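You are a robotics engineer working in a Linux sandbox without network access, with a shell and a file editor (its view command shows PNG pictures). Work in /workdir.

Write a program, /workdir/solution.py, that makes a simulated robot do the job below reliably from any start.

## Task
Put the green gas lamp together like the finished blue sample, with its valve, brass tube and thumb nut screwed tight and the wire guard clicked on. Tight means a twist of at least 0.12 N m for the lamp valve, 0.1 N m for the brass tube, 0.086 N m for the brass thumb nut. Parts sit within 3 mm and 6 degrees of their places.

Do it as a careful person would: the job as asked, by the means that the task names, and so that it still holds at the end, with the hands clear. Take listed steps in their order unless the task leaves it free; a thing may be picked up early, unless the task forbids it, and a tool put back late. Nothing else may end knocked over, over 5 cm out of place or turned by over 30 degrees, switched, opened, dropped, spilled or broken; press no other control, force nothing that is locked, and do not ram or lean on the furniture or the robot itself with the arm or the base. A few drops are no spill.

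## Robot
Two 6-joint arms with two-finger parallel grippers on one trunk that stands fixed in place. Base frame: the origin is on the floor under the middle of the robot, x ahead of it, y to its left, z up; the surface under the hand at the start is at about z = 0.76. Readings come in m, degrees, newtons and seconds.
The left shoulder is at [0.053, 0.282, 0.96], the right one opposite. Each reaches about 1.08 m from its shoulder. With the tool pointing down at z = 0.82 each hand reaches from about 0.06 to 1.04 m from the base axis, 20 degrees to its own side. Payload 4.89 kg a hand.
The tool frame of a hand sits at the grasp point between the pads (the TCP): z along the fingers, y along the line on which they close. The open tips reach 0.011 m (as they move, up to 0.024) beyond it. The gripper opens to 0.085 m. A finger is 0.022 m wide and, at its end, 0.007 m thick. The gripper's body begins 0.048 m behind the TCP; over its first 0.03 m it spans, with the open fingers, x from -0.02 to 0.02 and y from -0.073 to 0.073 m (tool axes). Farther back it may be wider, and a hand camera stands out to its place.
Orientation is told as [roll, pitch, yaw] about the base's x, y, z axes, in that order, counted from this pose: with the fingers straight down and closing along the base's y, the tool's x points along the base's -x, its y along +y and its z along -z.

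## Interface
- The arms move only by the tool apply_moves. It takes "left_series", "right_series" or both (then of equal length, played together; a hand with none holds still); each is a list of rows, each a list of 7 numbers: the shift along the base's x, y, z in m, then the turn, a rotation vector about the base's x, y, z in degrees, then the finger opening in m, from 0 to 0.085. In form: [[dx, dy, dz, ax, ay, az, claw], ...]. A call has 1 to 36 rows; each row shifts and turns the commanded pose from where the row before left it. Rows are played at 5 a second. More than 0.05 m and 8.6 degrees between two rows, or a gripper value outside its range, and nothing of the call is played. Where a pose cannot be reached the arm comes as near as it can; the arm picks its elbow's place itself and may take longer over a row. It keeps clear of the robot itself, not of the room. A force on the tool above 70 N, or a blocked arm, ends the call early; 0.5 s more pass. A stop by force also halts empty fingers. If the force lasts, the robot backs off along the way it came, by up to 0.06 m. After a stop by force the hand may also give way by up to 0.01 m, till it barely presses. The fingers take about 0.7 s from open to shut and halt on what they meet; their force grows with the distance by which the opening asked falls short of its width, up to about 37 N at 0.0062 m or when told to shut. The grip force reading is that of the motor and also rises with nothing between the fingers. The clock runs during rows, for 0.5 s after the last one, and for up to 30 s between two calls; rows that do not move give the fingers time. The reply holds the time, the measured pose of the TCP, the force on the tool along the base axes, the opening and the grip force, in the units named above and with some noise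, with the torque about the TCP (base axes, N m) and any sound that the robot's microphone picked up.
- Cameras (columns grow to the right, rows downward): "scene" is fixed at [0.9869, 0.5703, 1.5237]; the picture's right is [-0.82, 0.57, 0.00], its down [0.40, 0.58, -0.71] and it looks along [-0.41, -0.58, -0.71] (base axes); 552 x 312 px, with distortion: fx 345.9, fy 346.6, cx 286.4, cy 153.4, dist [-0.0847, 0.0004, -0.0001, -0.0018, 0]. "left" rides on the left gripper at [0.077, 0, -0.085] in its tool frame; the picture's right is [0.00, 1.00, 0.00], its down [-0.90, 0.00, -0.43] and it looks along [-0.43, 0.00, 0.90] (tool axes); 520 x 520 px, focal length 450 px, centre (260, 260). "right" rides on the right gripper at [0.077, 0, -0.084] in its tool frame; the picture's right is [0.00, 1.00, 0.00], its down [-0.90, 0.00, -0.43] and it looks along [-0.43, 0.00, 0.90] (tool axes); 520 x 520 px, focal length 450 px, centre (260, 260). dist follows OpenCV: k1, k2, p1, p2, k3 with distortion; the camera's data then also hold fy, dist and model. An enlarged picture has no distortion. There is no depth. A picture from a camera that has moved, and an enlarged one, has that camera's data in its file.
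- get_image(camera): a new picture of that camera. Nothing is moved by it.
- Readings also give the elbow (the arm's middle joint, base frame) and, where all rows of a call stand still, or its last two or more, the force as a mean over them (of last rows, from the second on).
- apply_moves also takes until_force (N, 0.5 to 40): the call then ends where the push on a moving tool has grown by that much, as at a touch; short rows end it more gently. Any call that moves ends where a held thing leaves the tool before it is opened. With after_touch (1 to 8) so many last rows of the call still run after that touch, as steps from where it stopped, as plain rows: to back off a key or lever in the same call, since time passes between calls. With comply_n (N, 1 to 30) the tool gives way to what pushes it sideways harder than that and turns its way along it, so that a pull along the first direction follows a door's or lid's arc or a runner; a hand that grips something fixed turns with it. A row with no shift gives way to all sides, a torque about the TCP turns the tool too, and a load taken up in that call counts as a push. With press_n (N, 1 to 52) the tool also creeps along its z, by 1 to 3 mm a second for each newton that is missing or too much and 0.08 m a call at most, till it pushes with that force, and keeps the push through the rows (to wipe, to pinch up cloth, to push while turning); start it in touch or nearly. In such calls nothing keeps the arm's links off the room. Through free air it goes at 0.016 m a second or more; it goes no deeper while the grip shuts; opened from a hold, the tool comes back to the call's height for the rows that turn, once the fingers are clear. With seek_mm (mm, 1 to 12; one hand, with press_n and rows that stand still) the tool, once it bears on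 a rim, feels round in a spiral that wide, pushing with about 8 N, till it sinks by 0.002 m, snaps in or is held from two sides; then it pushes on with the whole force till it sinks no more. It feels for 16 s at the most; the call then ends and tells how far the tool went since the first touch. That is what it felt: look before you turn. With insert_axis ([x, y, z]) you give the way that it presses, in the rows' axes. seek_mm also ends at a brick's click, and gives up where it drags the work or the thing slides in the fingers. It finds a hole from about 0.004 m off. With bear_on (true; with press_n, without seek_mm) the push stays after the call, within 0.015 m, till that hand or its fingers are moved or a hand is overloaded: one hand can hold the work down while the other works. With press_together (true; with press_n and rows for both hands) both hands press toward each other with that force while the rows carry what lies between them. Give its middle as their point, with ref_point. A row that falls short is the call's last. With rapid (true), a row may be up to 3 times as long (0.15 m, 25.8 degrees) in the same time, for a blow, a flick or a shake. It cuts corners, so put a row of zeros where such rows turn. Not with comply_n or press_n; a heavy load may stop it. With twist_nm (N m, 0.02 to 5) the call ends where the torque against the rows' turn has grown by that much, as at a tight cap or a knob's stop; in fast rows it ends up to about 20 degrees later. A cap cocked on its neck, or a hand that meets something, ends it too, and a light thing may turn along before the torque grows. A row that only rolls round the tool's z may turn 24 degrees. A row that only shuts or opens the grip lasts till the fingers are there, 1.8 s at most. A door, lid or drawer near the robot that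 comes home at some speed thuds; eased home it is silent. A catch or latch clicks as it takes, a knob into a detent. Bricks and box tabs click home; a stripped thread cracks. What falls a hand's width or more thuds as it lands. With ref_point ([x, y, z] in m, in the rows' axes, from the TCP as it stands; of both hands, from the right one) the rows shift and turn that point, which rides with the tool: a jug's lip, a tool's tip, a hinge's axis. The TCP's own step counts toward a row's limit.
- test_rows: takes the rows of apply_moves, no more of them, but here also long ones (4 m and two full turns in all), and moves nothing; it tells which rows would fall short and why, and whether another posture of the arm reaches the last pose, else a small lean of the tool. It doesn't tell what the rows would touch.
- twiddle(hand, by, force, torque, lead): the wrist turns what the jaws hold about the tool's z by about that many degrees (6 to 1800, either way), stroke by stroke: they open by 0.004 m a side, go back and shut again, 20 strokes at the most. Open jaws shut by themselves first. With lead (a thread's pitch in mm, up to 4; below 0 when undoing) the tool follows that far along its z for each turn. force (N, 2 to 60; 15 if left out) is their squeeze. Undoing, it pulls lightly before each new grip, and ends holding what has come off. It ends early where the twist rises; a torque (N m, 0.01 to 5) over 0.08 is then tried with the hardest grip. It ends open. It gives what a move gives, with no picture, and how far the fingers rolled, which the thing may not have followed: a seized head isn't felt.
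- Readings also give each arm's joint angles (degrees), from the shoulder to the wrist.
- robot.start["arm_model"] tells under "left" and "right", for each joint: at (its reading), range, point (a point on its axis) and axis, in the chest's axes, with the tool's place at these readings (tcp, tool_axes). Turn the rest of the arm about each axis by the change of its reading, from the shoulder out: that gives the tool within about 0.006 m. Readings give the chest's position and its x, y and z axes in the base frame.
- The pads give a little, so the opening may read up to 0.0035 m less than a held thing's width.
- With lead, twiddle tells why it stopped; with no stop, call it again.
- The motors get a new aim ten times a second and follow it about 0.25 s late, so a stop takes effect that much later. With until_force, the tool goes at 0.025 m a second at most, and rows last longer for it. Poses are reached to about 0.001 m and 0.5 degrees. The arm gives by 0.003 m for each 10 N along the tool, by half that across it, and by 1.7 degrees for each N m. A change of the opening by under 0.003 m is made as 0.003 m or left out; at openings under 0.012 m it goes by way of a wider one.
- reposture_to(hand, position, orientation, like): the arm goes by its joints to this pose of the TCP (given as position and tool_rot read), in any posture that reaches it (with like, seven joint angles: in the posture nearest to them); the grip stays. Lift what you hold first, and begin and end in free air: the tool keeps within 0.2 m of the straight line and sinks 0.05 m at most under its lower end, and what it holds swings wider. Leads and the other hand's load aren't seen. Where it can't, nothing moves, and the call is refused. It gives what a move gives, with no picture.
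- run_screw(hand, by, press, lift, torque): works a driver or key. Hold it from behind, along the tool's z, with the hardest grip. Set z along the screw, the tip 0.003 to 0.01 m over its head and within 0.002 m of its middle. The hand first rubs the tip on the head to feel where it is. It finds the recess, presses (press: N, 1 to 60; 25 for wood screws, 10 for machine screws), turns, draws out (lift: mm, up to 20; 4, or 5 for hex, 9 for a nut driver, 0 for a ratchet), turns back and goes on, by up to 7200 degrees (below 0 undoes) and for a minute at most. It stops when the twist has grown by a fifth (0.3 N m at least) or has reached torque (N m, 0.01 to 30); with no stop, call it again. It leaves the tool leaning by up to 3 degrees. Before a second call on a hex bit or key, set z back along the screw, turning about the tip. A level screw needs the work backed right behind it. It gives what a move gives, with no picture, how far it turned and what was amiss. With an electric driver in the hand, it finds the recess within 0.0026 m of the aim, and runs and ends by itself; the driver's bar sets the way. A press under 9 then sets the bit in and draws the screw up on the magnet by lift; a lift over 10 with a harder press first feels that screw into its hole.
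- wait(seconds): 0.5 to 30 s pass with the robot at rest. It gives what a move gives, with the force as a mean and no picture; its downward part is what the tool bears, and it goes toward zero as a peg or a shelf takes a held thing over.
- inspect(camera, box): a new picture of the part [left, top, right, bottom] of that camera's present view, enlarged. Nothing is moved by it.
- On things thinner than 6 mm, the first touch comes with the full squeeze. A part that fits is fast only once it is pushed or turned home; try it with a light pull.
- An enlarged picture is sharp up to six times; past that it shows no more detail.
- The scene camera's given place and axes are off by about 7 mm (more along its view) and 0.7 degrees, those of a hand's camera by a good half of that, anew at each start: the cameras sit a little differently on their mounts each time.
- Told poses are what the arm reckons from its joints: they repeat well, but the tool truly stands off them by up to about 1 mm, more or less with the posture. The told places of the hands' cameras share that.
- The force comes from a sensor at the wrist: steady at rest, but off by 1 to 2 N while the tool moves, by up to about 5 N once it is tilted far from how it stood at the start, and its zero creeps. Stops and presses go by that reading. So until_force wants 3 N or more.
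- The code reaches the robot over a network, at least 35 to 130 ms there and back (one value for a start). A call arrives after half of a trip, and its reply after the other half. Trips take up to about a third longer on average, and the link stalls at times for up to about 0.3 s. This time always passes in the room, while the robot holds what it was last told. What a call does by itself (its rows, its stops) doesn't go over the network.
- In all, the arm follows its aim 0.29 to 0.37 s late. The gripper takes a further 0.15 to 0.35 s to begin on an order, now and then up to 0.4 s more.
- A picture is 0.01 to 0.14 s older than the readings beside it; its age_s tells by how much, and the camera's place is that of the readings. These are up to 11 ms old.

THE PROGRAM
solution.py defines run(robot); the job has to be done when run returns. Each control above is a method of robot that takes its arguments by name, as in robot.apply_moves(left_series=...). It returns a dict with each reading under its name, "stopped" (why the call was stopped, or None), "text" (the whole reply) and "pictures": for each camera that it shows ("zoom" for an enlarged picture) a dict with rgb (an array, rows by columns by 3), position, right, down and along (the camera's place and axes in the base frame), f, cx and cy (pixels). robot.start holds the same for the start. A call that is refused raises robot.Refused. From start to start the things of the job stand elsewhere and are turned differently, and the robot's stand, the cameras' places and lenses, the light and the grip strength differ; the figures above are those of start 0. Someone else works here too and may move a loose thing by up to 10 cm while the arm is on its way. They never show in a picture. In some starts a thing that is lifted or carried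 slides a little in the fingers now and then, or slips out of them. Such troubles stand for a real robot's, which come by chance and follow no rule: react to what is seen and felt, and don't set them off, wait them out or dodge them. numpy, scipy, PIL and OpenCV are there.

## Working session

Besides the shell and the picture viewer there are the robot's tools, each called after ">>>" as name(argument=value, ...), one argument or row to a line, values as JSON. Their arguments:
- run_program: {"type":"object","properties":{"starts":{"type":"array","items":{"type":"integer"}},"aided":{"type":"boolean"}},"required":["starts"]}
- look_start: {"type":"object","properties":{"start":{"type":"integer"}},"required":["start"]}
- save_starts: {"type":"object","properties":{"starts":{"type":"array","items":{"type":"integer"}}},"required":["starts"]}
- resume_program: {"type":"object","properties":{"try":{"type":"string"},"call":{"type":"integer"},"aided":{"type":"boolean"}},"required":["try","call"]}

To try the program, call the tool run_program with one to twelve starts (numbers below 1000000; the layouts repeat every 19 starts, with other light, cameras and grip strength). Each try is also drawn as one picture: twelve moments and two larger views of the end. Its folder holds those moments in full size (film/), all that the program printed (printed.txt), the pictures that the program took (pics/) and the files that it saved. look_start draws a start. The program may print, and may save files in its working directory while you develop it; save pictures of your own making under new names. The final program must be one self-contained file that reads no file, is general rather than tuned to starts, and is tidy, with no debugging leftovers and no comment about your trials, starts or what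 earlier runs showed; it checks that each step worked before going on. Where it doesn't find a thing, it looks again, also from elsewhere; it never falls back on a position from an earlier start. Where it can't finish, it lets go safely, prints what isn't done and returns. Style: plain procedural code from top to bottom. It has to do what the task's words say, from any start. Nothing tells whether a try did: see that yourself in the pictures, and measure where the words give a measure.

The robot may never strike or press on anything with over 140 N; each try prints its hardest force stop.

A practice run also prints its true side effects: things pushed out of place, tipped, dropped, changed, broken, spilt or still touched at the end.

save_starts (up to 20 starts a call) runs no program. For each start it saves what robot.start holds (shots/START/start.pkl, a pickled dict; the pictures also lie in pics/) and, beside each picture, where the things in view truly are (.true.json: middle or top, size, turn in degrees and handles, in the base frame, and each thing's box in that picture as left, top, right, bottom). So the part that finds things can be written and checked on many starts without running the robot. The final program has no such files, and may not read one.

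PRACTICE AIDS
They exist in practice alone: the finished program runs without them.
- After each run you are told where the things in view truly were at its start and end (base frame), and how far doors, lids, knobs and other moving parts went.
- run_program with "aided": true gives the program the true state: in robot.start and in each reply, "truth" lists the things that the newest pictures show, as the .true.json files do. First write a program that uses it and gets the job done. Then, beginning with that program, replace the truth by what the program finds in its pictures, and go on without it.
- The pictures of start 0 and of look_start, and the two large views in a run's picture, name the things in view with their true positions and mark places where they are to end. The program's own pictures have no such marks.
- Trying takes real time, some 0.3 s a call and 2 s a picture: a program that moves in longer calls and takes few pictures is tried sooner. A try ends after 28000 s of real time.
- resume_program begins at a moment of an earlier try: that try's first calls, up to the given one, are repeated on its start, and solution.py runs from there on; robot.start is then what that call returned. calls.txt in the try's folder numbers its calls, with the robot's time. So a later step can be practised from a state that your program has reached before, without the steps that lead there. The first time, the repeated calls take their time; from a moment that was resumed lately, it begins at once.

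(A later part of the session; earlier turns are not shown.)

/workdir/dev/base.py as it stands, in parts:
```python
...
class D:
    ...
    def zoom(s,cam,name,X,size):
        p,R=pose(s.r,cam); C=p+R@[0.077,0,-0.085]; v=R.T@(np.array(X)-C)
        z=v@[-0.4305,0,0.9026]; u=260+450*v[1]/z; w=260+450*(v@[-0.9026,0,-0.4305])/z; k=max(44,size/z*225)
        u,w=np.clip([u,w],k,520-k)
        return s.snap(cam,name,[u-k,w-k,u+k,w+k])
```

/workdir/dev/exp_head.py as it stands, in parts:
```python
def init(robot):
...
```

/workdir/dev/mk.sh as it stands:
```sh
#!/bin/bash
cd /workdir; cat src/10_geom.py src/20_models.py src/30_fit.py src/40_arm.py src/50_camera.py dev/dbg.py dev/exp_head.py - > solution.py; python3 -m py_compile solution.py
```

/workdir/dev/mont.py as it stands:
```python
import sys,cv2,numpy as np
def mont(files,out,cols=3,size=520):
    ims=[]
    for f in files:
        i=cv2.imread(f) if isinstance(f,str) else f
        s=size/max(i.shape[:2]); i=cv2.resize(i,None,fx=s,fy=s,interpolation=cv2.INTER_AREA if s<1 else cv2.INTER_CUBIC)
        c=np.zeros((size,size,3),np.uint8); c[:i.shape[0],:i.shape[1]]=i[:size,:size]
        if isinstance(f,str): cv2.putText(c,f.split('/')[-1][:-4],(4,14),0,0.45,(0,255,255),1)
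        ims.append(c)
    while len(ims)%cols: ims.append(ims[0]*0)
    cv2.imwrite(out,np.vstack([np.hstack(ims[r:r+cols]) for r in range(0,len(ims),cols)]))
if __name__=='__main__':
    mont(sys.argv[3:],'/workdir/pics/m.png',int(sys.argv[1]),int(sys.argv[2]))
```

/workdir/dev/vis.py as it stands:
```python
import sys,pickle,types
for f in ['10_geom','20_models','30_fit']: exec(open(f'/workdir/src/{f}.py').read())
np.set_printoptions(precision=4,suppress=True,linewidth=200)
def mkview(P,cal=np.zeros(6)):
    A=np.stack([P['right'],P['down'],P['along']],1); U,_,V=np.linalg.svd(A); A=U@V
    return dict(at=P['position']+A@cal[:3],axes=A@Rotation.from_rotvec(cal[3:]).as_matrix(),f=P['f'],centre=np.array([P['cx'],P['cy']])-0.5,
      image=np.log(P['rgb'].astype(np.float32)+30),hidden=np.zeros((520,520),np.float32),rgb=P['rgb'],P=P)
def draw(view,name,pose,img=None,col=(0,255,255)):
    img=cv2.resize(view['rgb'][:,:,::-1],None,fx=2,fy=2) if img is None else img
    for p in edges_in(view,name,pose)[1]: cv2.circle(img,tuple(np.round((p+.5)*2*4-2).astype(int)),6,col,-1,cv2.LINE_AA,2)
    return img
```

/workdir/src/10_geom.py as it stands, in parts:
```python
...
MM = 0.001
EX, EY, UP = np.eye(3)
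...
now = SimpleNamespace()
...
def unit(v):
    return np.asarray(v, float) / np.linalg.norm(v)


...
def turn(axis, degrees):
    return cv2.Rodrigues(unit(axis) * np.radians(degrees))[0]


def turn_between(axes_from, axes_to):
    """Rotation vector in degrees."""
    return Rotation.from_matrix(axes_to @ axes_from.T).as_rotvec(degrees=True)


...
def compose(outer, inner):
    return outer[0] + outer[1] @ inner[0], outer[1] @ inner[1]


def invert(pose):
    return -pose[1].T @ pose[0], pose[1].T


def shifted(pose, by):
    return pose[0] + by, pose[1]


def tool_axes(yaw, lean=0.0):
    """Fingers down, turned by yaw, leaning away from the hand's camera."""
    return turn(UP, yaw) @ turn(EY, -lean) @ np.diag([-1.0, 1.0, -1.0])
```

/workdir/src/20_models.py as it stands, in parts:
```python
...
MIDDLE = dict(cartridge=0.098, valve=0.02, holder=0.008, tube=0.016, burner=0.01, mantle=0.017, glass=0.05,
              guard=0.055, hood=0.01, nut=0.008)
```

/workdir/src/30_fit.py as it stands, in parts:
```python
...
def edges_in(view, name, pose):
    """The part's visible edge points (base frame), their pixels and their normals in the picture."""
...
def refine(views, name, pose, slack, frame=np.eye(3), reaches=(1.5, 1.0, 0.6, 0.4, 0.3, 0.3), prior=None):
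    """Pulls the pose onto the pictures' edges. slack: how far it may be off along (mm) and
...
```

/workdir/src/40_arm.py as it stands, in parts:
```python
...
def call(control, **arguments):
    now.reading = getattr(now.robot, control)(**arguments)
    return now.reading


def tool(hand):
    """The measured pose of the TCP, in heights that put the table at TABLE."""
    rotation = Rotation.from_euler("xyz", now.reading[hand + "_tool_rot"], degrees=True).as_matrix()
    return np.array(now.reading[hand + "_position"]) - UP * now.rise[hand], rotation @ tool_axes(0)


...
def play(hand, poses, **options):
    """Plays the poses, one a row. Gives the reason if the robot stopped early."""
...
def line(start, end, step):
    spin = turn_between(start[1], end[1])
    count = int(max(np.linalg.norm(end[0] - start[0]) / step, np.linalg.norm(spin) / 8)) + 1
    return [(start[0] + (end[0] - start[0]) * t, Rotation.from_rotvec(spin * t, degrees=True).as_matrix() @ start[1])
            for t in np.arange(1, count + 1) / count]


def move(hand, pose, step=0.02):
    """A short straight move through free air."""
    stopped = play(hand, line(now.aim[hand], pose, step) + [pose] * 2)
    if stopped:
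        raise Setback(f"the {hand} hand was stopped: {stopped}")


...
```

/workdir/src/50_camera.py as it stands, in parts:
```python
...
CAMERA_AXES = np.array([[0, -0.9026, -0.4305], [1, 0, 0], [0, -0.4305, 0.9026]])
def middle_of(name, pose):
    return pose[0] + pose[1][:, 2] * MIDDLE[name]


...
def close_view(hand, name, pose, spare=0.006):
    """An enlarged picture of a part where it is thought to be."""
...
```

>>> resume_program(
  try="010_start5",
  call=54,
  aided=true,
)

```text
start 5: the program crashed; ended at 236 s after 32 calls; force stops 0; side effects: none; picture: runs/012_start5/film.png
truly, at the start (base frame, m): green gas cartridge middle [0.755, -0.02, 0.811], turned -90.0 degrees; glass holder middle [0.647, 0.115, 0.767], turned -92.0 degrees; clay burner middle [0.628, -0.325, 0.77], turned 167.0 degrees; gas mantle middle [0.627, -0.092, 0.776], turned 33.0 degrees; lamp glass middle [0.719, 0.254, 0.799], turned 81.0 degrees; green lamp hood middle [0.75, 0.149, 0.771], turned 1.0 degrees; lamp valve middle [0.631, 0.023, 0.774], turned 64.0 degrees; brass tube middle [0.757, -0.164, 0.768], turned 51.0 degrees; wire guard middle [0.873, 0.192, 0.786], turned 67.0 degrees; brass thumb nut middle [0.718, -0.24, 0.766], turned -71.0 degrees; finished blue gas lamp middle [0.86, -0.29, 0.887], turned -90.0 degrees
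truly, at the end (base frame, m): green gas cartridge middle [0.753, -0.002, 0.811], turned -51.0 degrees; glass holder middle [0.742, -0.012, 0.898], turned -123.0 degrees; clay burner middle [0.628, -0.325, 0.77], turned 167.0 degrees; gas mantle middle [0.627, -0.092, 0.776], turned 33.0 degrees; lamp glass middle [0.719, 0.254, 0.799], turned 81.0 degrees; green lamp hood middle [0.75, 0.149, 0.771], turned 1.0 degrees; lamp valve middle [0.74, -0.018, 0.878], turned -13.0 degrees; brass tube middle [0.757, -0.164, 0.768], turned 51.0 degrees; wire guard middle [0.873, 0.192, 0.786], turned 67.0 degrees; brass thumb nut middle [0.718, -0.24, 0.766], turned -71.0 degrees
truly, parts that move: dial turns from 0 (shut) to 355 (open) degrees: 0 at the start, 0 to 0 on the way, 0 at the end
lifted t 185.2 [0.7975, -0.03, 0.9178] [0.0, -0.4, -43.2] F [-0.1, 0.3, -7.3] T [-0.05, -0.01, 0.0] w 0.0315 42.9 
valve valve d [0.78 0.41 0.79] [-0.  -0.   0.3] score 0.67 match 0.73
pick holder d [ 0.1   0.02 -0.24] [ 0. -0. -0.] score 0.74 match 0.91
touch False
gripped t 211.0 [0.6485, 0.1152, 0.7842] [-0.1, -0.1, -60.0] F [0.3, -0.1, 0.5] T [0.01, 0.02, 0.0] w 0.0555 25.1 
target valve d [ 0.05 -0.16 -0.3 ] [ 0.  0. -0.] score 0.66 match 0.66
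held holder d [ 1.58  0.46 -0.17] [ 0.1 -0.1  0. ] score 0.69 match 0.89
    in tool [-0.227   1.328  24.6078] was [-0.6796 -0.2567 24.4383]
hover t 225.0 [0.7427, -0.0116, 0.9269] [-0.4, 0.0, -90.3] F [0.3, -0.2, -0.1] T [0.04, 0.04, 0.01] w 0.0555 25.5 
touch True [-0.4943 -0.7229 -0.1383]
touch t 228.0 [0.7426, -0.0118, 0.9143] [-0.4, 0.0, -90.3] F [-0.2, 0.0, 0.9] T [-0.01, -0.07, 0.02] w 0.0555 25.6 stopped in row 11 (left hand): the force on the tool changed by as much as was asked; the 
done holder d [ 1.61 -0.01 -0.09] [ 0.2 -0.1  0. ] score 0.64 match 0.84
   TRUE done glass holder [0.742, -0.012, 0.898] yaw -123.0 tilt 0 [0.89, 0.905]
clear -0.003914934945717076 [ 16.2778  69.0159  32.2159  69.97   108.838  -28.0068]
Traceback (most recent call last):
  File "solution.py", line 676, in run
    standup(h,'tube',.017,.003,-.0065,0,36,1,(.62,-.2),0)
    ~~~~~~~^^^^^^^^^^^^^^^^^^^^^^^^^^^^^^^^^^^^^^^^^^^^^^
  File "solution.py", line 634, in standup
    travel(h,shifted(g,-g[1][:,2]*.07),w+.014)
    ~~~~~~^^^^^^^^^^^^^^^^^^^^^^^^^^^^^^^^^^^^
  File "solution.py", line 496, in travel
    poses = route(hand, now.aim[hand], pose, widest, now.load[hand], without)
  File "solution.py", line 486, in route
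    raise Setback(f"no clear way for the {hand} hand")
<run_path>.Setback: no clear way for the right hand
```

```bash
cd /workdir; python3 dev/mont.py 3 620 runs/012_start5/o*.jpg; cat runs/012_start5/calls.txt | tail -34
```

```text
53 181.0 s twiddle
54 181.0 s get_image
55 183.2 s apply_moves
56 185.2 s apply_moves
57 187.5 s apply_moves
58 190.8 s apply_moves
59 193.0 s apply_moves
60 194.8 s apply_moves
61 194.8 s inspect
62 198.1 s apply_moves
63 199.4 s apply_moves
64 199.5 s inspect
65 201.3 s apply_moves
66 203.5 s apply_moves
67 204.8 s apply_moves
68 206.1 s apply_moves
69 207.5 s apply_moves
70 208.8 s apply_moves
71 211.0 s apply_moves
72 212.8 s apply_moves
73 217.6 s apply_moves
74 217.6 s inspect
75 217.8 s inspect
76 219.6 s apply_moves
77 221.0 s apply_moves
78 222.3 s apply_moves
79 223.6 s apply_moves
80 225.0 s apply_moves
81 228.0 s apply_moves
82 229.5 s apply_moves
83 231.2 s apply_moves
84 231.3 s inspect
85 231.5 s get_image
86 236.4 s apply_moves
```

View /workdir/pics/m.png

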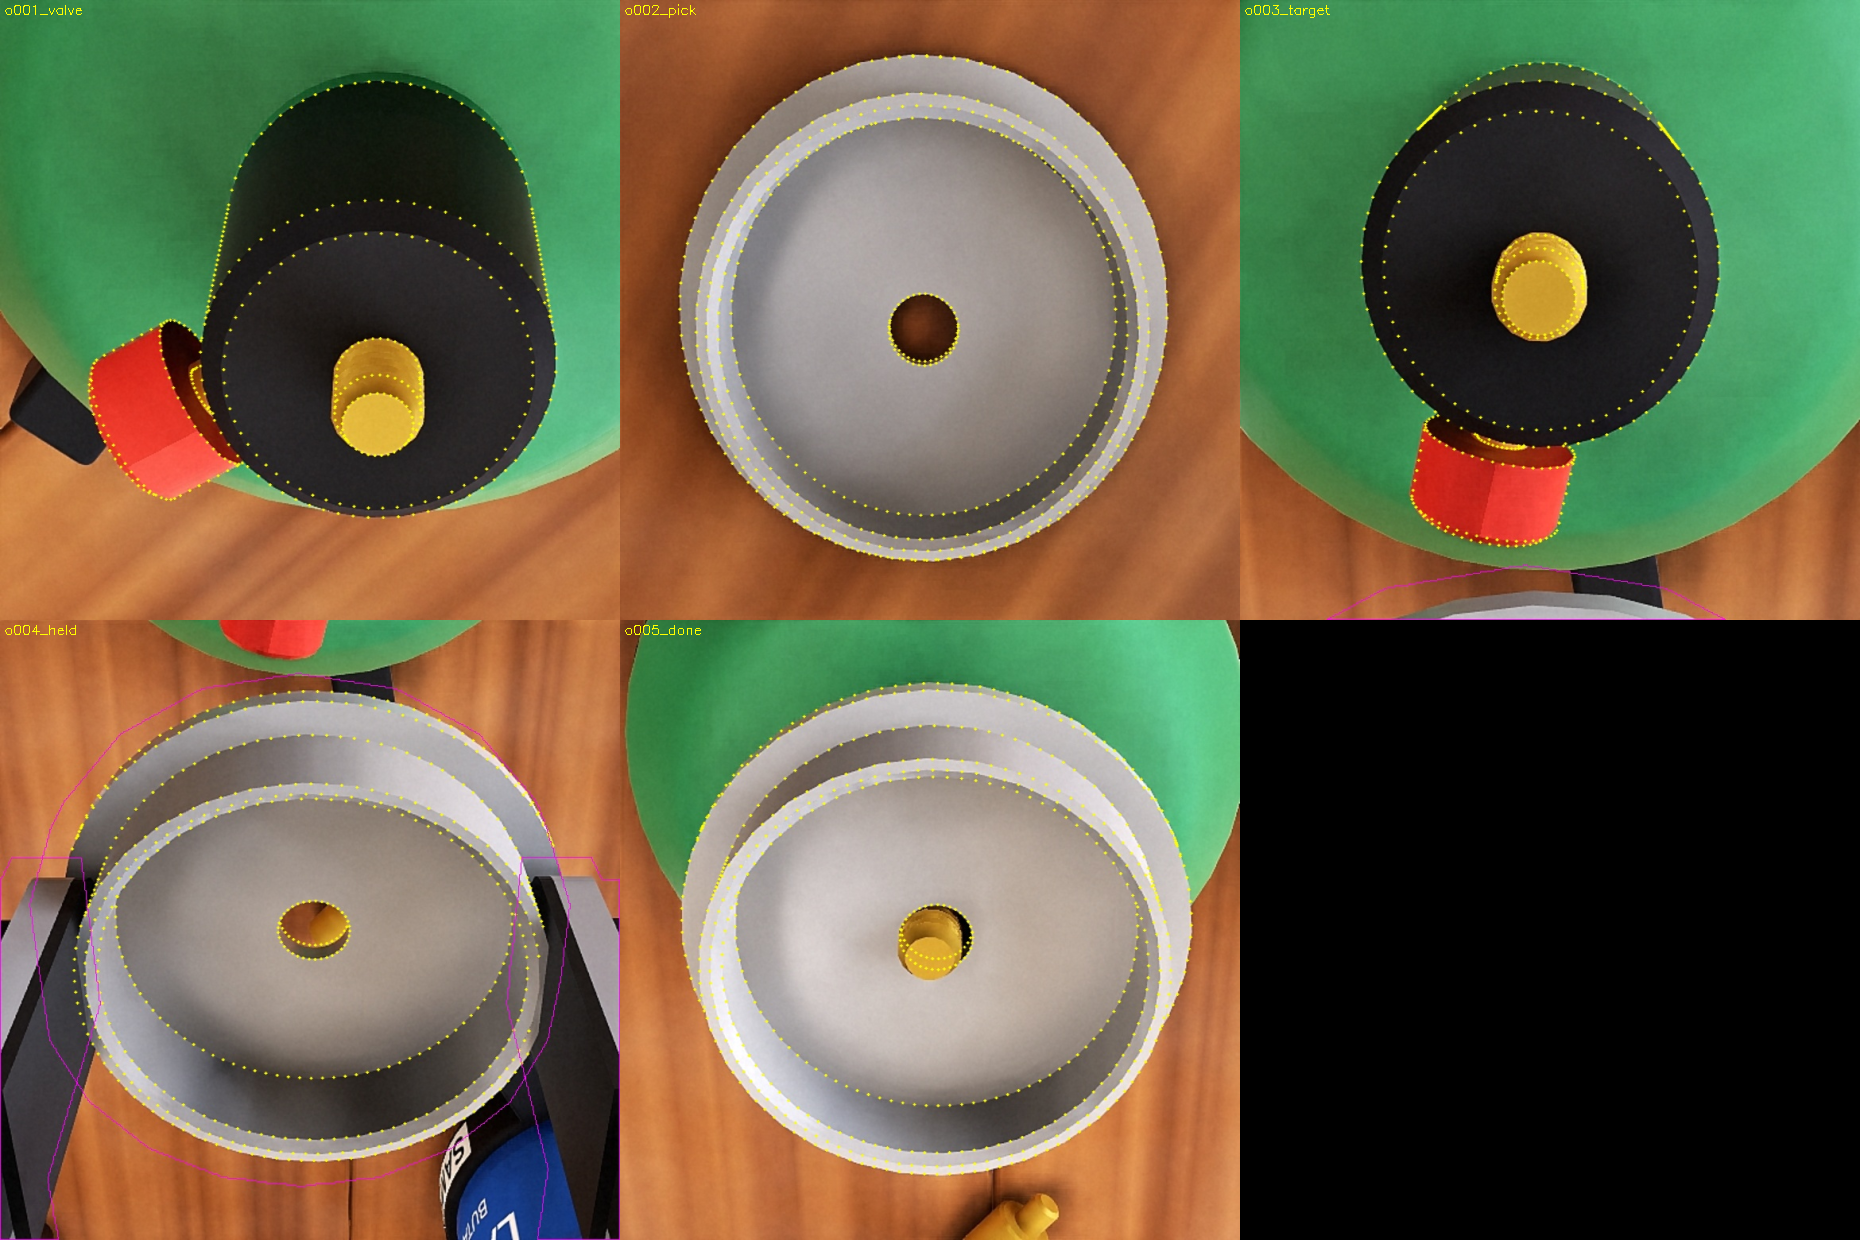

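```bash
cd /workdir; bash dev/mk.sh <<'E'
def run(robot):
    init(robot); h='left'; now.claw[h]=.049
    a=now.aim[h]; 
    def err(tag,cmd):
        t=tool(h); print(tag,((cmd[0]-a[0])*1000).round(2),'err',((t[0]-cmd[0])*1000).round(1),turn_between(cmd[1],t[1]).round(1),now.reading[h+'_joint angles'])
    def pic(tag):
        v=close_view(h,'holder',compose(tool(h),(np.array([0,0,.0244]),np.diag([-1.,1,-1])))); rel=compose(invert(tool(h)),v['told']); print(tag,'cam in tool',(rel[0]*1000).round(2),turn_between(CAMERA_AXES,rel[1]).round(2))
        p,m=refine([v],'holder',compose(tool(h),(np.array([0,0,.0244]),np.diag([-1.,1,-1]))),(2,2,1,1,2,0),tool(h)[1],(2,1.5,1,.6,.4,.3,.3)); print('    held',(compose(invert(tool(h)),p)[0]*1000).round(2),m)
    pic('a'); call('wait',seconds=1); err('w',a); pic('b')
    for ax in (EX,EY):
        for d in [.3,.6,.9,1.5,2,3,2.5,2,1.5,1,0,-1,-2,0]:
            c=shifted(a,ax*d*MM); play(h,[c,c,c]); err('xy'[int(ax[1])],c)
    pic('c')
    for d in (30,20,10,5,0):
        c=shifted(a,UP*d*MM); move(h,c); err('z',c)
    c=shifted(a,EX*.04); move(h,c); err('far',c); pic('d'); move(h,a); err('back',a); pic('e')
    call('wait',seconds=1); err('w',a); pic('f')
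E
```

```text
(no output)
```

>>> resume_program(
  try="012_start5",
  call=73,
  aided=true,
)

```text
start 5: the program ran to its end; ended at 269 s after 43 calls; force stops 0; side effects: wj gallery is still touched; picture: runs/013_start5/film.png
truly, at the start (base frame, m): green gas cartridge middle [0.755, -0.02, 0.811], turned -90.0 degrees; glass holder middle [0.647, 0.115, 0.767], turned -92.0 degrees; clay burner middle [0.628, -0.325, 0.77], turned 167.0 degrees; gas mantle middle [0.627, -0.092, 0.776], turned 33.0 degrees; lamp glass middle [0.719, 0.254, 0.799], turned 81.0 degrees; green lamp hood middle [0.75, 0.149, 0.771], turned 1.0 degrees; lamp valve middle [0.631, 0.023, 0.774], turned 64.0 degrees; brass tube middle [0.757, -0.164, 0.768], turned 51.0 degrees; wire guard middle [0.873, 0.192, 0.786], turned 67.0 degrees; brass thumb nut middle [0.718, -0.24, 0.766], turned -71.0 degrees; finished blue gas lamp middle [0.86, -0.29, 0.887], turned -90.0 degrees
truly, at the end (base frame, m): green gas cartridge middle [0.753, -0.002, 0.811], turned -51.0 degrees; glass holder middle [0.742, -0.065, 0.918], turned -122.0 degrees; clay burner middle [0.628, -0.325, 0.77], turned 167.0 degrees; lamp glass middle [0.719, 0.254, 0.799], turned 81.0 degrees; green lamp hood middle [0.75, 0.149, 0.771], turned 1.0 degrees; lamp valve middle [0.74, -0.018, 0.878], turned -13.0 degrees; brass tube middle [0.757, -0.164, 0.768], turned 51.0 degrees; wire guard middle [0.873, 0.192, 0.786], turned 67.0 degrees; brass thumb nut middle [0.718, -0.24, 0.766], turned -71.0 degrees; finished blue gas lamp middle [0.86, -0.29, 0.887], turned -90.0 degrees; marmalade jar middle [1.03, -0.05, 0.822], turned -90.0 degrees; salt shaker middle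 [1.04, -0.17, 0.804], turned 90.0 degrees; pepper mill middle [1.02, -0.25, 0.85], turned 90.0 degrees; butter dish lid middle [1.06, 0.17, 0.804], turned 100.0 degrees; butter dish middle [1.06, 0.17, 0.768], turned 100.0 degrees; dial middle [0.92, 0.32, 0.808], turned to 0.0 degrees (shut 0.0, open 355.0)
truly, parts that move: dial turns from 0 (shut) to 355 (open) degrees: 0 at the start, 0 to 0 on the way, 0 at the end
[0. 0. 0.] [26.3, 52.0, 0.0, 44.5, 96.6, 90.0, -63.5]
x [0. 0. 0.] err [-0.1 -0.1 -0.2] [0. 0. 0.] [26.2, 52.4, 0.0, 43.9, 96.4, 90.0, -63.6]
y [0.  0.3 0. ] err [-0.1 -0.5 -0.1] [0. 0. 0.] [26.2, 52.4, 0.0, 43.9, 96.4, 90.0, -63.6]
y [0.  0.6 0. ] err [-0.1 -0.8 -0.1] [0. 0. 0.] [26.2, 52.4, 0.0, 43.9, 96.4, 90.0, -63.6]
y [0.  0.9 0. ] err [0.  0.  0.7] [0. 0. 0.] [26.2, 52.2, 0.0, 44.0, 96.4, 90.0, -63.6]
y [0.  1.5 0. ] err [ 0.  -0.7  0.7] [0. 0. 0.] [26.2, 52.2, 0.0, 44.0, 96.4, 90.0, -63.6]
y [0. 2. 0.] err [ 0.  -0.1  0.6] [0. 0. 0.] [26.1, 52.1, 0.0, 44.3, 96.5, 90.0, -63.7]
y [0. 3. 0.] err [-0.2 -0.1  0.4] [0. 0. 0.] [26.0, 52.0, 0.0, 44.5, 96.6, 90.0, -63.8]
y [0.  2.5 0. ] err [-0.2  0.4  0.3] [0. 0. 0.] [26.0, 52.0, 0.0, 44.5, 96.6, 90.0, -63.8]
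y [0. 2. 0.] err [-0.1 -0.1  0.3] [0. 0. 0.] [26.1, 52.1, 0.0, 44.3, 96.5, 90.0, -63.7]
y [0.  1.5 0. ] err [-0.1  0.4  0.3] [0. 0. 0.] [26.1, 52.1, 0.0, 44.3, 96.5, 90.0, -63.7]
y [0. 1. 0.] err [-0.1 -0.1 -0.1] [0. 0. 0.] [26.2, 52.3, 0.0, 44.1, 96.4, 90.0, -63.6]
y [0. 0. 0.] err [ 0.1 -0.1 -0.1] [0. 0. 0.] [26.2, 52.4, 0.0, 43.9, 96.3, 90.0, -63.6]
y [ 0. -1.  0.] err [ 0.1 -0.3  0. ] [0. 0. 0.] [26.3, 52.5, 0.0, 43.7, 96.3, 90.0, -63.5]
y [ 0. -2.  0.] err [-0.1 -0.2  0.6] [0. 0. 0.] [26.4, 52.6, 0.0, 43.4, 96.0, 90.0, -63.5]
y [0. 0. 0.] err [ 0.2 -0.1  0.6] [0. 0. 0.] [26.2, 52.4, 0.0, 43.8, 96.3, 90.0, -63.6]
c cam in tool [ 76.5    0.61 -84.4 ] [-0.02  0.06 -0.02]
    held [-0.41  0.78 24.74] 0.8970292
z [ 0.  0. 30.] err [ 0.2 -0.2  0.3] [0. 0. 0.] [26.2, 51.9, 0.0, 40.2, 92.3, 90.0, -63.6]
z [ 0.  0. 20.] err [ 0.1 -0.2  0.7] [0. 0. 0.] [26.2, 52.0, 0.0, 41.5, 93.6, 90.0, -63.6]
z [ 0.  0. 10.] err [ 0.1 -0.2  0.5] [0. 0. 0.] [26.2, 52.2, 0.0, 42.7, 95.0, 90.0, -63.6]
z [0. 0. 5.] err [ 0.1 -0.1  0.1] [0. 0. 0.] [26.2, 52.3, 0.0, 43.3, 95.7, 90.0, -63.6]
z [0. 0. 0.] err [ 0.3 -0.1  0.5] [0. 0. 0.] [26.2, 52.4, 0.0, 43.8, 96.3, 90.0, -63.6]
far [40.  0.  0.] err [-0.1  0.1  0.2] [0. 0. 0.] [25.0, 59.9, 0.0, 29.6, 89.5, 90.0, -64.8]
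d cam in tool [ 76.3    0.91 -84.6 ] [-0.04  0.07 -0.02]
    held [-0.57  1.13 24.54] 0.8812403
back [0. 0. 0.] err [-0.2  0.1  0.2] [0. 0. 0.] [26.2, 52.3, 0.0, 43.9, 96.4, 90.0, -63.6]
e cam in tool [ 76.3    1.21 -84.6 ] [-0.04  0.06 -0.01]
    held [-0.48  1.37 24.4 ] 0.7177708
w [0. 0. 0.] err [-0.2  0.2  0.1] [0. 0. 0.] [26.2, 52.3, 0.0, 43.9, 96.3, 90.0, -63.6]
f cam in tool [ 76.2    1.21 -84.6 ] [-0.04  0.06 -0.01]
    held [-0.25  1.29 24.17] 0.5737957
```

```bash
cd /workdir; head -22 runs/013_start5/printed.txt; ls runs/013_start5/pics; cat runs/013_start5/pics/*.json | head -c 2500; python3 dev/mont.py 3 520 runs/013_start5/pics/*zoom*.png
```

```text
a cam in tool [ 76.6    0.62 -84.7 ] [-0.03  0.06 -0.02]
    held [-0.34  0.8  24.43] 0.8916781
w [0. 0. 0.] err [0. 0. 0.] [0. 0. 0.] [26.2, 52.3, 0.0, 43.9, 96.4, 90.0, -63.6]
b cam in tool [ 76.6    0.62 -84.6 ] [-0.02  0.06 -0.02]
    held [-0.33  0.79 24.52] 0.8931513
x [0.3 0.  0. ] err [-0.3  0.   0. ] [0. 0. 0.] [26.2, 52.3, 0.0, 43.9, 96.4, 90.0, -63.6]
x [0.6 0.  0. ] err [0.1 0.1 0. ] [0. 0. 0.] [26.2, 52.5, 0.0, 43.6, 96.2, 90.0, -63.6]
x [0.9 0.  0. ] err [-0.2  0.1  0. ] [0. 0. 0.] [26.2, 52.5, 0.0, 43.6, 96.2, 90.0, -63.6]
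x [1.5 0.  0. ] err [ 0.2 -0.1 -0.2] [0. 0. 0.] [26.2, 52.7, 0.0, 43.4, 96.1, 90.0, -63.6]
x [2. 0. 0.] err [-0.3 -0.1 -0.2] [0. 0. 0.] [26.2, 52.7, 0.0, 43.4, 96.1, 90.0, -63.6]
x [3. 0. 0.] err [-0.2 -0.1  0.7] [0. 0. 0.] [26.1, 52.8, 0.0, 43.0, 95.9, 90.0, -63.7]
x [2.5 0.  0. ] err [ 0.3 -0.1  0.7] [0. 0. 0.] [26.1, 52.8, 0.0, 43.0, 95.9, 90.0, -63.7]
x [2. 0. 0.] err [ 0.  -0.1  0.5] [0. 0. 0.] [26.2, 52.7, 0.0, 43.3, 96.0, 90.0, -63.6]
x [1.5 0.  0. ] err [ 0.5 -0.1  0.5] [0. 0. 0.] [26.2, 52.7, 0.0, 43.3, 96.0, 90.0, -63.6]
x [1. 0. 0.] err [-0.2 -0.1  0.3] [0. 0. 0.] [26.2, 52.5, 0.0, 43.6, 96.2, 90.0, -63.6]
x [0. 0. 0.] err [0.  0.  0.5] [0. 0. 0.] [26.2, 52.4, 0.0, 43.9, 96.3, 90.0, -63.6]
x [-1.  0.  0.] err [ 0.  -0.1  0.2] [0. 0. 0.] [26.3, 52.2, 0.0, 44.2, 96.5, 90.0, -63.5]
x [-2.  0.  0.] err [0.  0.1 0.1] [0. 0. 0.] [26.3, 52.0, 0.0, 44.5, 96.6, 90.0, -63.5]
x [0. 0. 0.] err [-0.1 -0.1 -0.2] [0. 0. 0.] [26.2, 52.4, 0.0, 43.9, 96.4, 90.0, -63.6]
y [0.  0.3 0. ] err [-0.1 -0.5 -0.1] [0. 0. 0.] [26.2, 52.4, 0.0, 43.9, 96.4, 90.0, -63.6]
y [0.  0.6 0. ] err [-0.1 -0.8 -0.1] [0. 0. 0.] [26.2, 52.4, 0.0, 43.9, 96.4, 90.0, -63.6]
y [0.  0.9 0. ] err [0.  0.  0.7] [0. 0. 0.] [26.2, 52.2, 0.0, 44.0, 96.4, 90.0, -63.6]
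097_zoom.json
097_zoom.png
099_zoom.json
099_zoom.png
131_zoom.json
131_zoom.png
139_zoom.json
139_zoom.png
141_zoom.json
141_zoom.png
143_zoom.json
143_zoom.png
{"position": [0.7425, 0.0112, 1.0195], "right": [1.0, 0.0039, 0.0023], "down": [0.0025, -0.903, 0.4296], "along": [0.0036, -0.4296, -0.903], "f": 811.5, "cx": 274.4, "cy": 106.5, "age_s": 0.108}{"position": [0.7425, 0.0112, 1.0194], "right": [1.0, 0.0039, 0.0022], "down": [0.0025, -0.903, 0.4296], "along": [0.0035, -0.4296, -0.903], "f": 811.5, "cx": 274.4, "cy": 106.5, "age_s": 0.09}{"position": [0.7427, 0.011, 1.0198], "right": [1.0, 0.0038, 0.0022], "down": [0.0025, -0.903, 0.4295], "along": [0.0035, -0.4295, -0.903], "f": 811.5, "cx": 274.4, "cy": 106.5, "age_s": 0.081}{"position": [0.7827, 0.011, 1.0196], "right": [1.0, 0.0039, 0.0024], "down": [0.0025, -0.9031, 0.4293], "along": [0.0039, -0.4293, -0.9031], "f": 811.5, "cx": 274.4, "cy": 106.5, "age_s": 0.107}{"position": [0.7429, 0.011, 1.0196], "right": [1.0, 0.0037, 0.0025], "down": [0.0023, -0.903, 0.4296], "along": [0.0038, -0.4296, -0.903], "f": 811.5, "cx": 274.4, "cy": 106.5, "age_s": 0.082}{"position": [0.7429, 0.011, 1.0195], "right": [1.0, 0.0037, 0.0025], "down": [0.0023, -0.903, 0.4295], "along": [0.0038, -0.4295, -0.903], "f": 811.5, "cx": 274.4, "cy": 106.5, "age_s": 0.1}
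```

```bash
cd /workdir; python3 - <<'E'
import cv2,numpy as np,glob
fs=sorted(glob.glob('runs/013_start5/pics/*zoom.png'))
for f in fs:
    im=cv2.imread(f).astype(float).mean(2)
    row=im[300:304].mean(0); g=np.abs(np.diff(row))
    print(f, [i for i in range(1,518) if g[i]>12 and g[i]>=g[i-1] and g[i]>g[i+1]])
E
```

```text
runs/013_start5/pics/097_zoom.png [26, 38, 66, 71, 108, 415, 440, 450, 455, 492]
runs/013_start5/pics/099_zoom.png [26, 38, 66, 71, 108, 415, 440, 450, 455, 492]
runs/013_start5/pics/131_zoom.png [26, 38, 66, 71, 108, 415, 440, 450, 455, 492]
runs/013_start5/pics/139_zoom.png [26, 38, 66, 71, 108, 414, 440, 450, 455, 492]
runs/013_start5/pics/141_zoom.png [26, 38, 66, 71, 108, 415, 440, 450, 455, 492]
runs/013_start5/pics/143_zoom.png [26, 38, 66, 71, 108, 415, 440, 450, 455, 492]
```

View /workdir/pics/m.png

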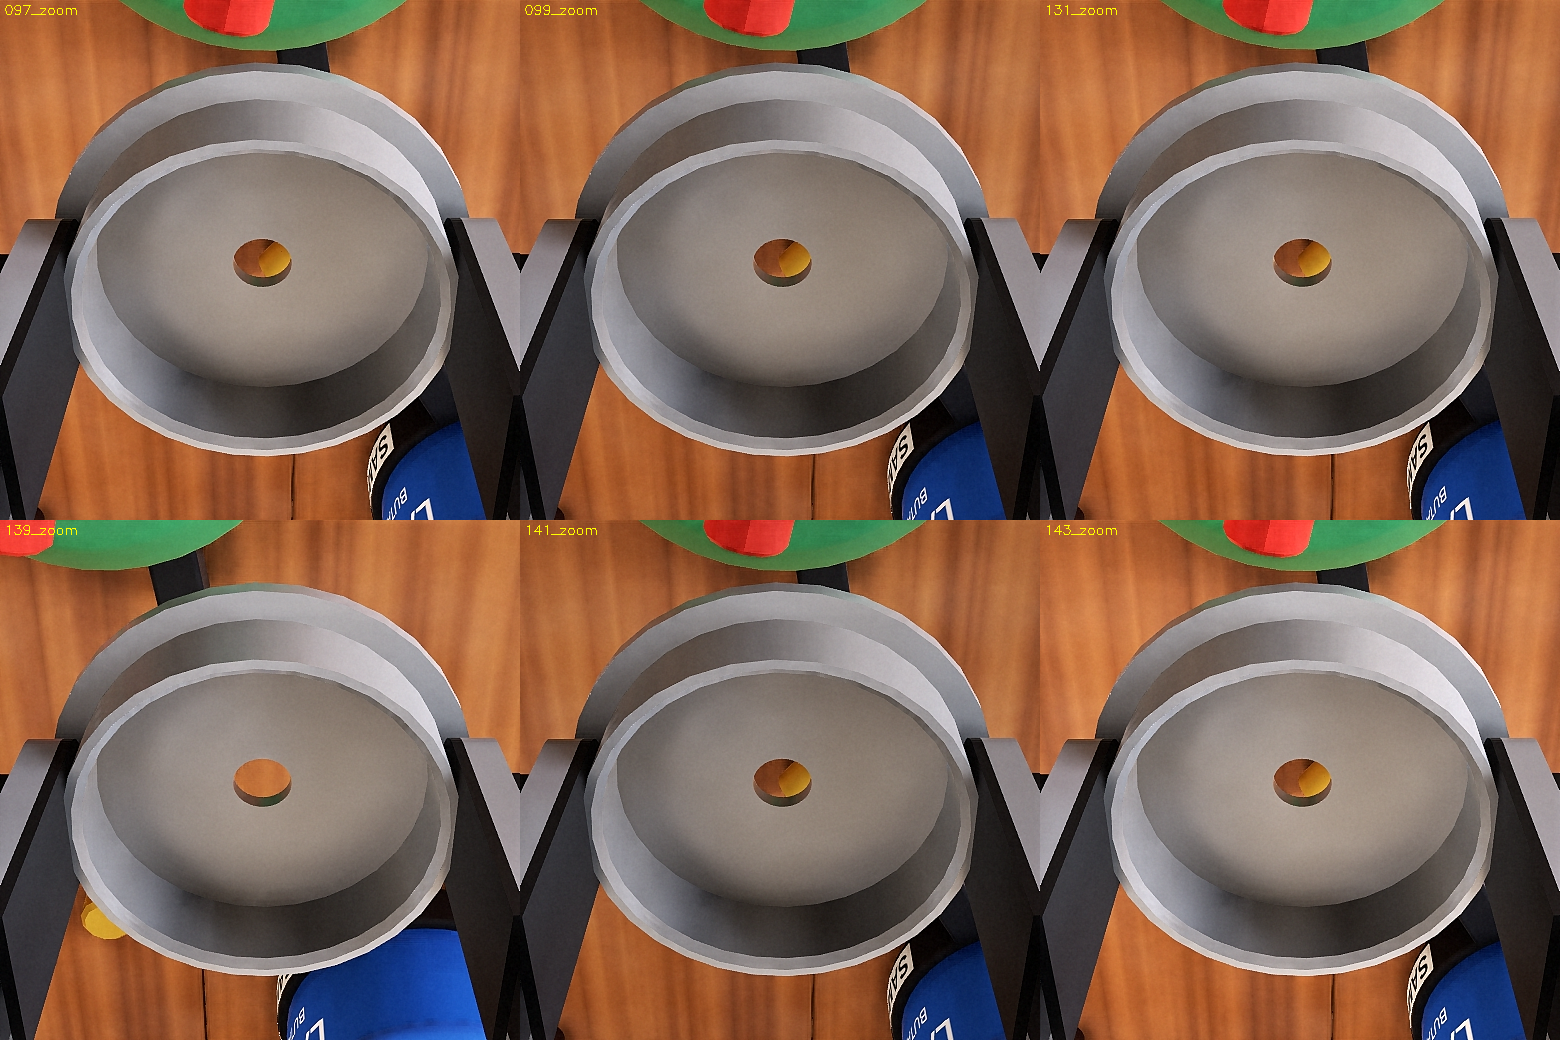

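```bash
cd /workdir; python3 - <<'E'
import cv2,numpy as np,glob,json
fs=sorted(glob.glob('runs/013_start5/pics/*zoom.png'))
ref=cv2.imread(fs[0],0).astype(np.float32)
for f in fs:
    im=cv2.imread(f,0).astype(np.float32); out=[]
    for (x0,y0,x1,y1) in ((150,2,300,50),(365,440,470,515)):
        W=np.eye(2,3,dtype=np.float32)
        try: _,W=cv2.findTransformECC(ref[y0:y1,x0:x1],im[y0:y1,x0:x1],W,cv2.MOTION_TRANSLATION)
        except Exception: pass
        out.append(W[:,2].round(2))
    print(f[-12:],out,json.load(open(f[:-3]+'json'))['position'])
E
```

```text
097_zoom.png [array([0., 0.], dtype=float32), array([-0.,  0.], dtype=float32)] [0.7425, 0.0112, 1.0195]
099_zoom.png [array([0.11, 0.01], dtype=float32), array([0.1 , 0.05], dtype=float32)] [0.7425, 0.0112, 1.0194]
131_zoom.png [array([-0.82, -1.37], dtype=float32), array([-0.5 , -1.07], dtype=float32)] [0.7427, 0.011, 1.0198]
139_zoom.png [array([-16.12,  38.25], dtype=float32), array([0., 0.], dtype=float32)] [0.7827, 0.011, 1.0196]
141_zoom.png [array([-0.15,  0.32], dtype=float32), array([-0.11, -0.16], dtype=float32)] [0.7429, 0.011, 1.0196]
143_zoom.png [array([-0.29,  0.66], dtype=float32), array([-0.21,  0.19], dtype=float32)] [0.7429, 0.011, 1.0195]
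```

```bash
cd /workdir; cat dev/cal1.py; ls runs/006_start5; grep -n "def run" -A32 runs/006_start5/solution.py
```

```text
exec(open('/workdir/dev/vis.py').read())
from mont import mont
import time
CAL={}
ims=[]
for h,n,c in(('right','nut',[0.718,-0.24,0.76]),('left','holder',[0.647,0.115,0.76])):
    Ps=[pickle.load(open(f'/workdir/runs/006_start5/k_{h}{i}.pkl','rb'))[0] for i in range(10)]
    cal=np.zeros(6); c=np.array(c)
    for it in range(3):
        obs=[];t0=time.time()
        for i,P in enumerate(Ps):
            v=mkview(P,cal); pose=(c,np.eye(3))
            if it==0: pose,s=slide(v,n,pose,0.012)
            pose,m=refine([v],n,pose,[5,5,5 if it==0 else 1,0,0,0])
            mid=pose[0]+UP*HEIGHT[n]/2
            obs.append((mid-v['at'])@v['axes'])
            if it==2:
                print(i,(pose[0]-c)*1000,round(m,2))
                if i in(1,4,8): ims.append(draw(v,n,pose))
        def res(x):
            r=[x[:3]/0.004*0.1,x[3:6]/0.007*0.1]
            for P,o in zip(Ps,obs):
                v=mkview(P,x[:6]) if 0 else None
                A=np.stack([P['right'],P['down'],P['along']],1)
                l=(np.array([x[6],x[7],0.76+HEIGHT[n]/2])-P['position']-A@x[:3])@A@Rotation.from_rotvec(x[3:6]).as_matrix()
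                r.append((l[:2]/l[2]-o[:2]/o[2])*l[2]*1000)
            return np.concatenate(r)
        s=least_squares(res,np.r_[cal,c[:2]],x_scale=0.001); cal=s.x[:6]; c[:2]=s.x[6:]
        print(h,cal[:3]*1000,np.degrees(cal[3:]),c,'res',s.fun[6:].round(2),time.time()-t0)
    CAL[h]=cal
pickle.dump(CAL,open('/workdir/dev/cal5.pkl','wb'))
mont(ims,'/workdir/pics/m.png',3,500)
c0.pkl
c0.png
c1.pkl
c1.png
c2.pkl
c2.png
c3.pkl
c3.png
calls.txt
film
film.png
g0.pkl
g0.png
g1.pkl
g1.png
g2.pkl
g2.png
k_left0.pkl
k_left0.png
k_left1.pkl
k_left1.png
k_left2.pkl
k_left2.png
k_left3.pkl
k_left3.png
k_left4.pkl
k_left4.png
k_left5.pkl
k_left5.png
k_left6.pkl
k_left6.png
k_left7.pkl
k_left7.png
k_left8.pkl
k_left8.png
k_left9.pkl
k_left9.png
k_right0.pkl
k_right0.png
k_right1.pkl
k_right1.png
k_right2.pkl
k_right2.png
k_right3.pkl
k_right3.png
k_right4.pkl
k_right4.png
k_right5.pkl
k_right5.png
k_right6.pkl
k_right6.png
k_right7.pkl
k_right7.png
k_right8.pkl
k_right8.png
k_right9.pkl
k_right9.png
pics
printed.txt
solution.py
88:def run(robot):
89-    d=D(robot)
90-    T={t['name']:np.array(t['centre']) for t in robot.start['truth']}
91-    for h,n,size in(('right','brass thumb nut',0.05),('left','glass holder',0.09)):
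92-        c=T[n]
93-        for i,(dx,dy,dz,yaw) in enumerate([(0,0,0.2,0),(0,0,0.06,0),(0,0,0.06,80),(0,0,0.06,-80),(0,0,0.2,-80),(0,0,0.2,80),(0.0,0.06,0.13,0),(0.0,-0.06,0.13,0),(-0.04,0,0.1,0),(0.06,0,0.1,0)]):
94-            d.goto(h,c+[dx,dy,dz],tool(yaw),claw=0.085); d.zoom(h,'k_%s%d'%(h,i),c,size)
95-        d.goto(h,[0.5,SIDE[h]*0.3,1.05],tool(0))
96-    d.goto('right',[0.70,-0.03,0.95],tool(0)); d.snap('right','c0'); d.zoom('right','c1',[0.738,-0.02,0.858],0.05)
97-    d.look('right',[0.74,-0.02,0.81],0.3,30,20); d.snap('right','c2'); d.zoom('right','c3',[0.738,-0.02,0.81],0.19)
98-    d.goto('right',[0.5,-0.2,1.05],tool(0))
99-    d.goto('left',[0.55,0.2,1.0],tool(0),claw=0.04)
100-    d.look('right',[0.53,0.2,1.10],0.42,80,0); d.snap('right','g0')
101-    d.goto('left',[0.55,0.2,1.0],tool(90),claw=0.04); d.snap('right','g1')
102-    d.goto('left',[0.55,0.2,1.0],tool(90),claw=0.085); d.snap('right','g2')
```

```bash
cd /workdir; cat > dev/vis.py <<'E'
import sys,pickle,types
for f in ['10_geom','20_models','30_fit','40_arm','50_camera']: exec(open(f'/workdir/src/{f}.py').read())
np.set_printoptions(precision=4,suppress=True,linewidth=200)
def mkview(P,cal=np.zeros(6)):
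    A=np.stack([P['right'],P['down'],P['along']],1); U,_,V=np.linalg.svd(A); A=U@V
    z=np.zeros((520,520),np.float32)
    return dict(at=P['position']+A@cal[:3],axes=A@Rotation.from_rotvec(cal[3:]).as_matrix(),f=P['f'],centre=np.array([P['cx'],P['cy']])-0.5,
      image=np.log(P['rgb'].astype(np.float32)+30),fingers=z,load=z,tool=(np.zeros(3),np.eye(3)),opening=0,holding=None,rgb=P['rgb'],P=P,told=(np.array(P['position']),A))
def draw(view,name,pose,img=None,col=(0,255,255)):
    img=cv2.resize(view['rgb'][:,:,::-1],None,fx=2,fy=2) if img is None else img
    for p in edges_in(view,name,pose)[1]: cv2.circle(img,tuple(np.round((p+.5)*2*4-2).astype(int)),6,col,-1,cv2.LINE_AA,2)
    return img
def toolof(r,h): return np.array(r[h+'_position']),Rotation.from_euler('xyz',r[h+'_tool_rot'],degrees=True).as_matrix()@tool_axes(0)
E
cat > dev/cal2.py <<'E'
exec(open('/workdir/dev/vis.py').read())
CAL=pickle.load(open('/workdir/dev/cal5.pkl','rb'))
for h,n,c in(('right','nut',[0.7175,-0.2392,0.76]),('left','holder',[0.6485,0.1144,0.76])):
    D=[pickle.load(open(f'/workdir/runs/006_start5/k_{h}{i}.pkl','rb')) for i in range(10)]
    cal=CAL[h]; obs=[];rel=[]
    for d in D:
        v=mkview(d[0],cal); pose,m=refine([v],n,(np.array(c),np.eye(3)),[3,3,1,0,0,0]); obs.append((middle_of(n,pose)-v['at'])@v['axes'])
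        T=toolof(d[2],h); q=compose(invert(T),v['told']); rel.append((T,q[0]))
    m=np.mean([r[1] for r in rel],0); print(h,m*1000)
    dev=[T[1]@(q-m) for T,q in rel]; print((np.array(dev)*1000).round(2))
    for k in (0,0.5,1):
        def res(x):
            r=[x[:3]/0.004*0.1,x[3:6]/0.007*0.1]
            for d,o,e in zip(D,obs,dev):
                P=d[0]; A=np.stack([P['right'],P['down'],P['along']],1)
                l=(np.array([x[6],x[7],0.76+MIDDLE[n]])-(P['position']-k*e)-A@x[:3])@A@Rotation.from_rotvec(x[3:6]).as_matrix()
                r.append((l[:2]/l[2]-o[:2]/o[2])*l[2]*1000)
            return np.concatenate(r)
        s=least_squares(res,np.r_[cal,c[:2]],x_scale=0.001); print(k,s.fun[6:].std().round(3),s.x[:3]*1000,np.degrees(s.x[3:6]),s.x[6:])
E
cd dev; python3 cal2.py
```

```text
right [ 77.0874   0.6461 -84.6546]
[[-0.11  0.25 -0.25]
 [-0.21  0.45  0.05]
 [ 0.11  0.81  0.04]
 [-1.    0.55  0.08]
 [-0.66  0.57 -0.02]
 [ 0.27  1.13  0.01]
 [ 0.09  0.37  0.28]
 [-0.16  0.24  0.01]
 [-0.06  0.14 -0.19]
 [-0.12  0.01 -0.01]]
0 0.095 [-1.5897 -5.1897 -3.3811] [ 0.2786 -0.0837 -0.1906] [ 0.7177 -0.2391]
0.5 0.065 [-2.0081 -5.1385 -3.2577] [ 0.2649 -0.0436 -0.2511] [ 0.7179 -0.2395]
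1 0.075 [-2.4258 -5.0868 -3.1342] [ 0.2512 -0.0036 -0.3116] [ 0.7181 -0.2399]
left [ 76.2883  -0.2676 -84.601 ]
[[-0.01 -0.03  0.2 ]
 [ 0.39 -0.13  0.2 ]
 [ 0.47 -0.92 -0.  ]
 [ 1.3   0.01  0.2 ]
 [ 1.1   0.41 -0.4 ]
 [ 0.58 -0.76 -0.17]
 [ 0.09 -0.25  0.03]
 [ 0.09 -0.25 -0.17]
 [ 0.52 -0.21  0.1 ]
 [ 0.39 -0.25 -0.  ]]
0 0.144 [ 1.5259 -1.2706  2.9697] [-0.354   0.196   0.0526] [0.6486 0.1145]
0.5 0.117 [ 1.6697 -1.3122  2.7607] [-0.2967  0.1971  0.0369] [0.6482 0.1147]
1 0.131 [ 1.8137 -1.3539  2.5521] [-0.2395  0.1981  0.0213] [0.6477 0.1149]
```

```bash
cd /workdir; bash dev/mk.sh <<'E'
def run(robot):
    init(robot); h='left'; now.claw[h]=.049
    a=now.aim[h]; rec=[]
    p0=(np.array([.7428,-.0117,.856]),turn(UP,-103))
    def pic(tag):
        v=close_view(h,'valve',p0); p,m=refine([v],'valve',p0,(2,2,.01,0,0,3))
        rec.append((tag,now.aim[h],tool(h),v['told'],p,now.reading[h+'_joint angles']))
    pic('a')
    for amp in (.03,.004,.03):
        for d in (EX,-EX,EY,-EY,UP,unit([1,1,1])):
            play(h,line(a,shifted(a,d*amp),.02)+[shifted(a,d*amp)]*2+line(shifted(a,d*amp),a,.02)+[a]*3); pic(str(d.round(1)*amp))
    pickle.dump(rec,open('rec.pkl','wb'))
    for tag,aim,T,C,p,j in rec:
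        seen=p[0]-rec[0][4][0]; cam=C[0]-rec[0][3][0]
        print('%-24s'%tag,'true',((cam-seen)*1000).round(2)[:2],'cam',(cam*1000).round(1),'tcp',((T[0]-a[0])*1000).round(1),turn_between(rec[0][3][1],C[1]).round(2))
E
```

```text
(no output)
```

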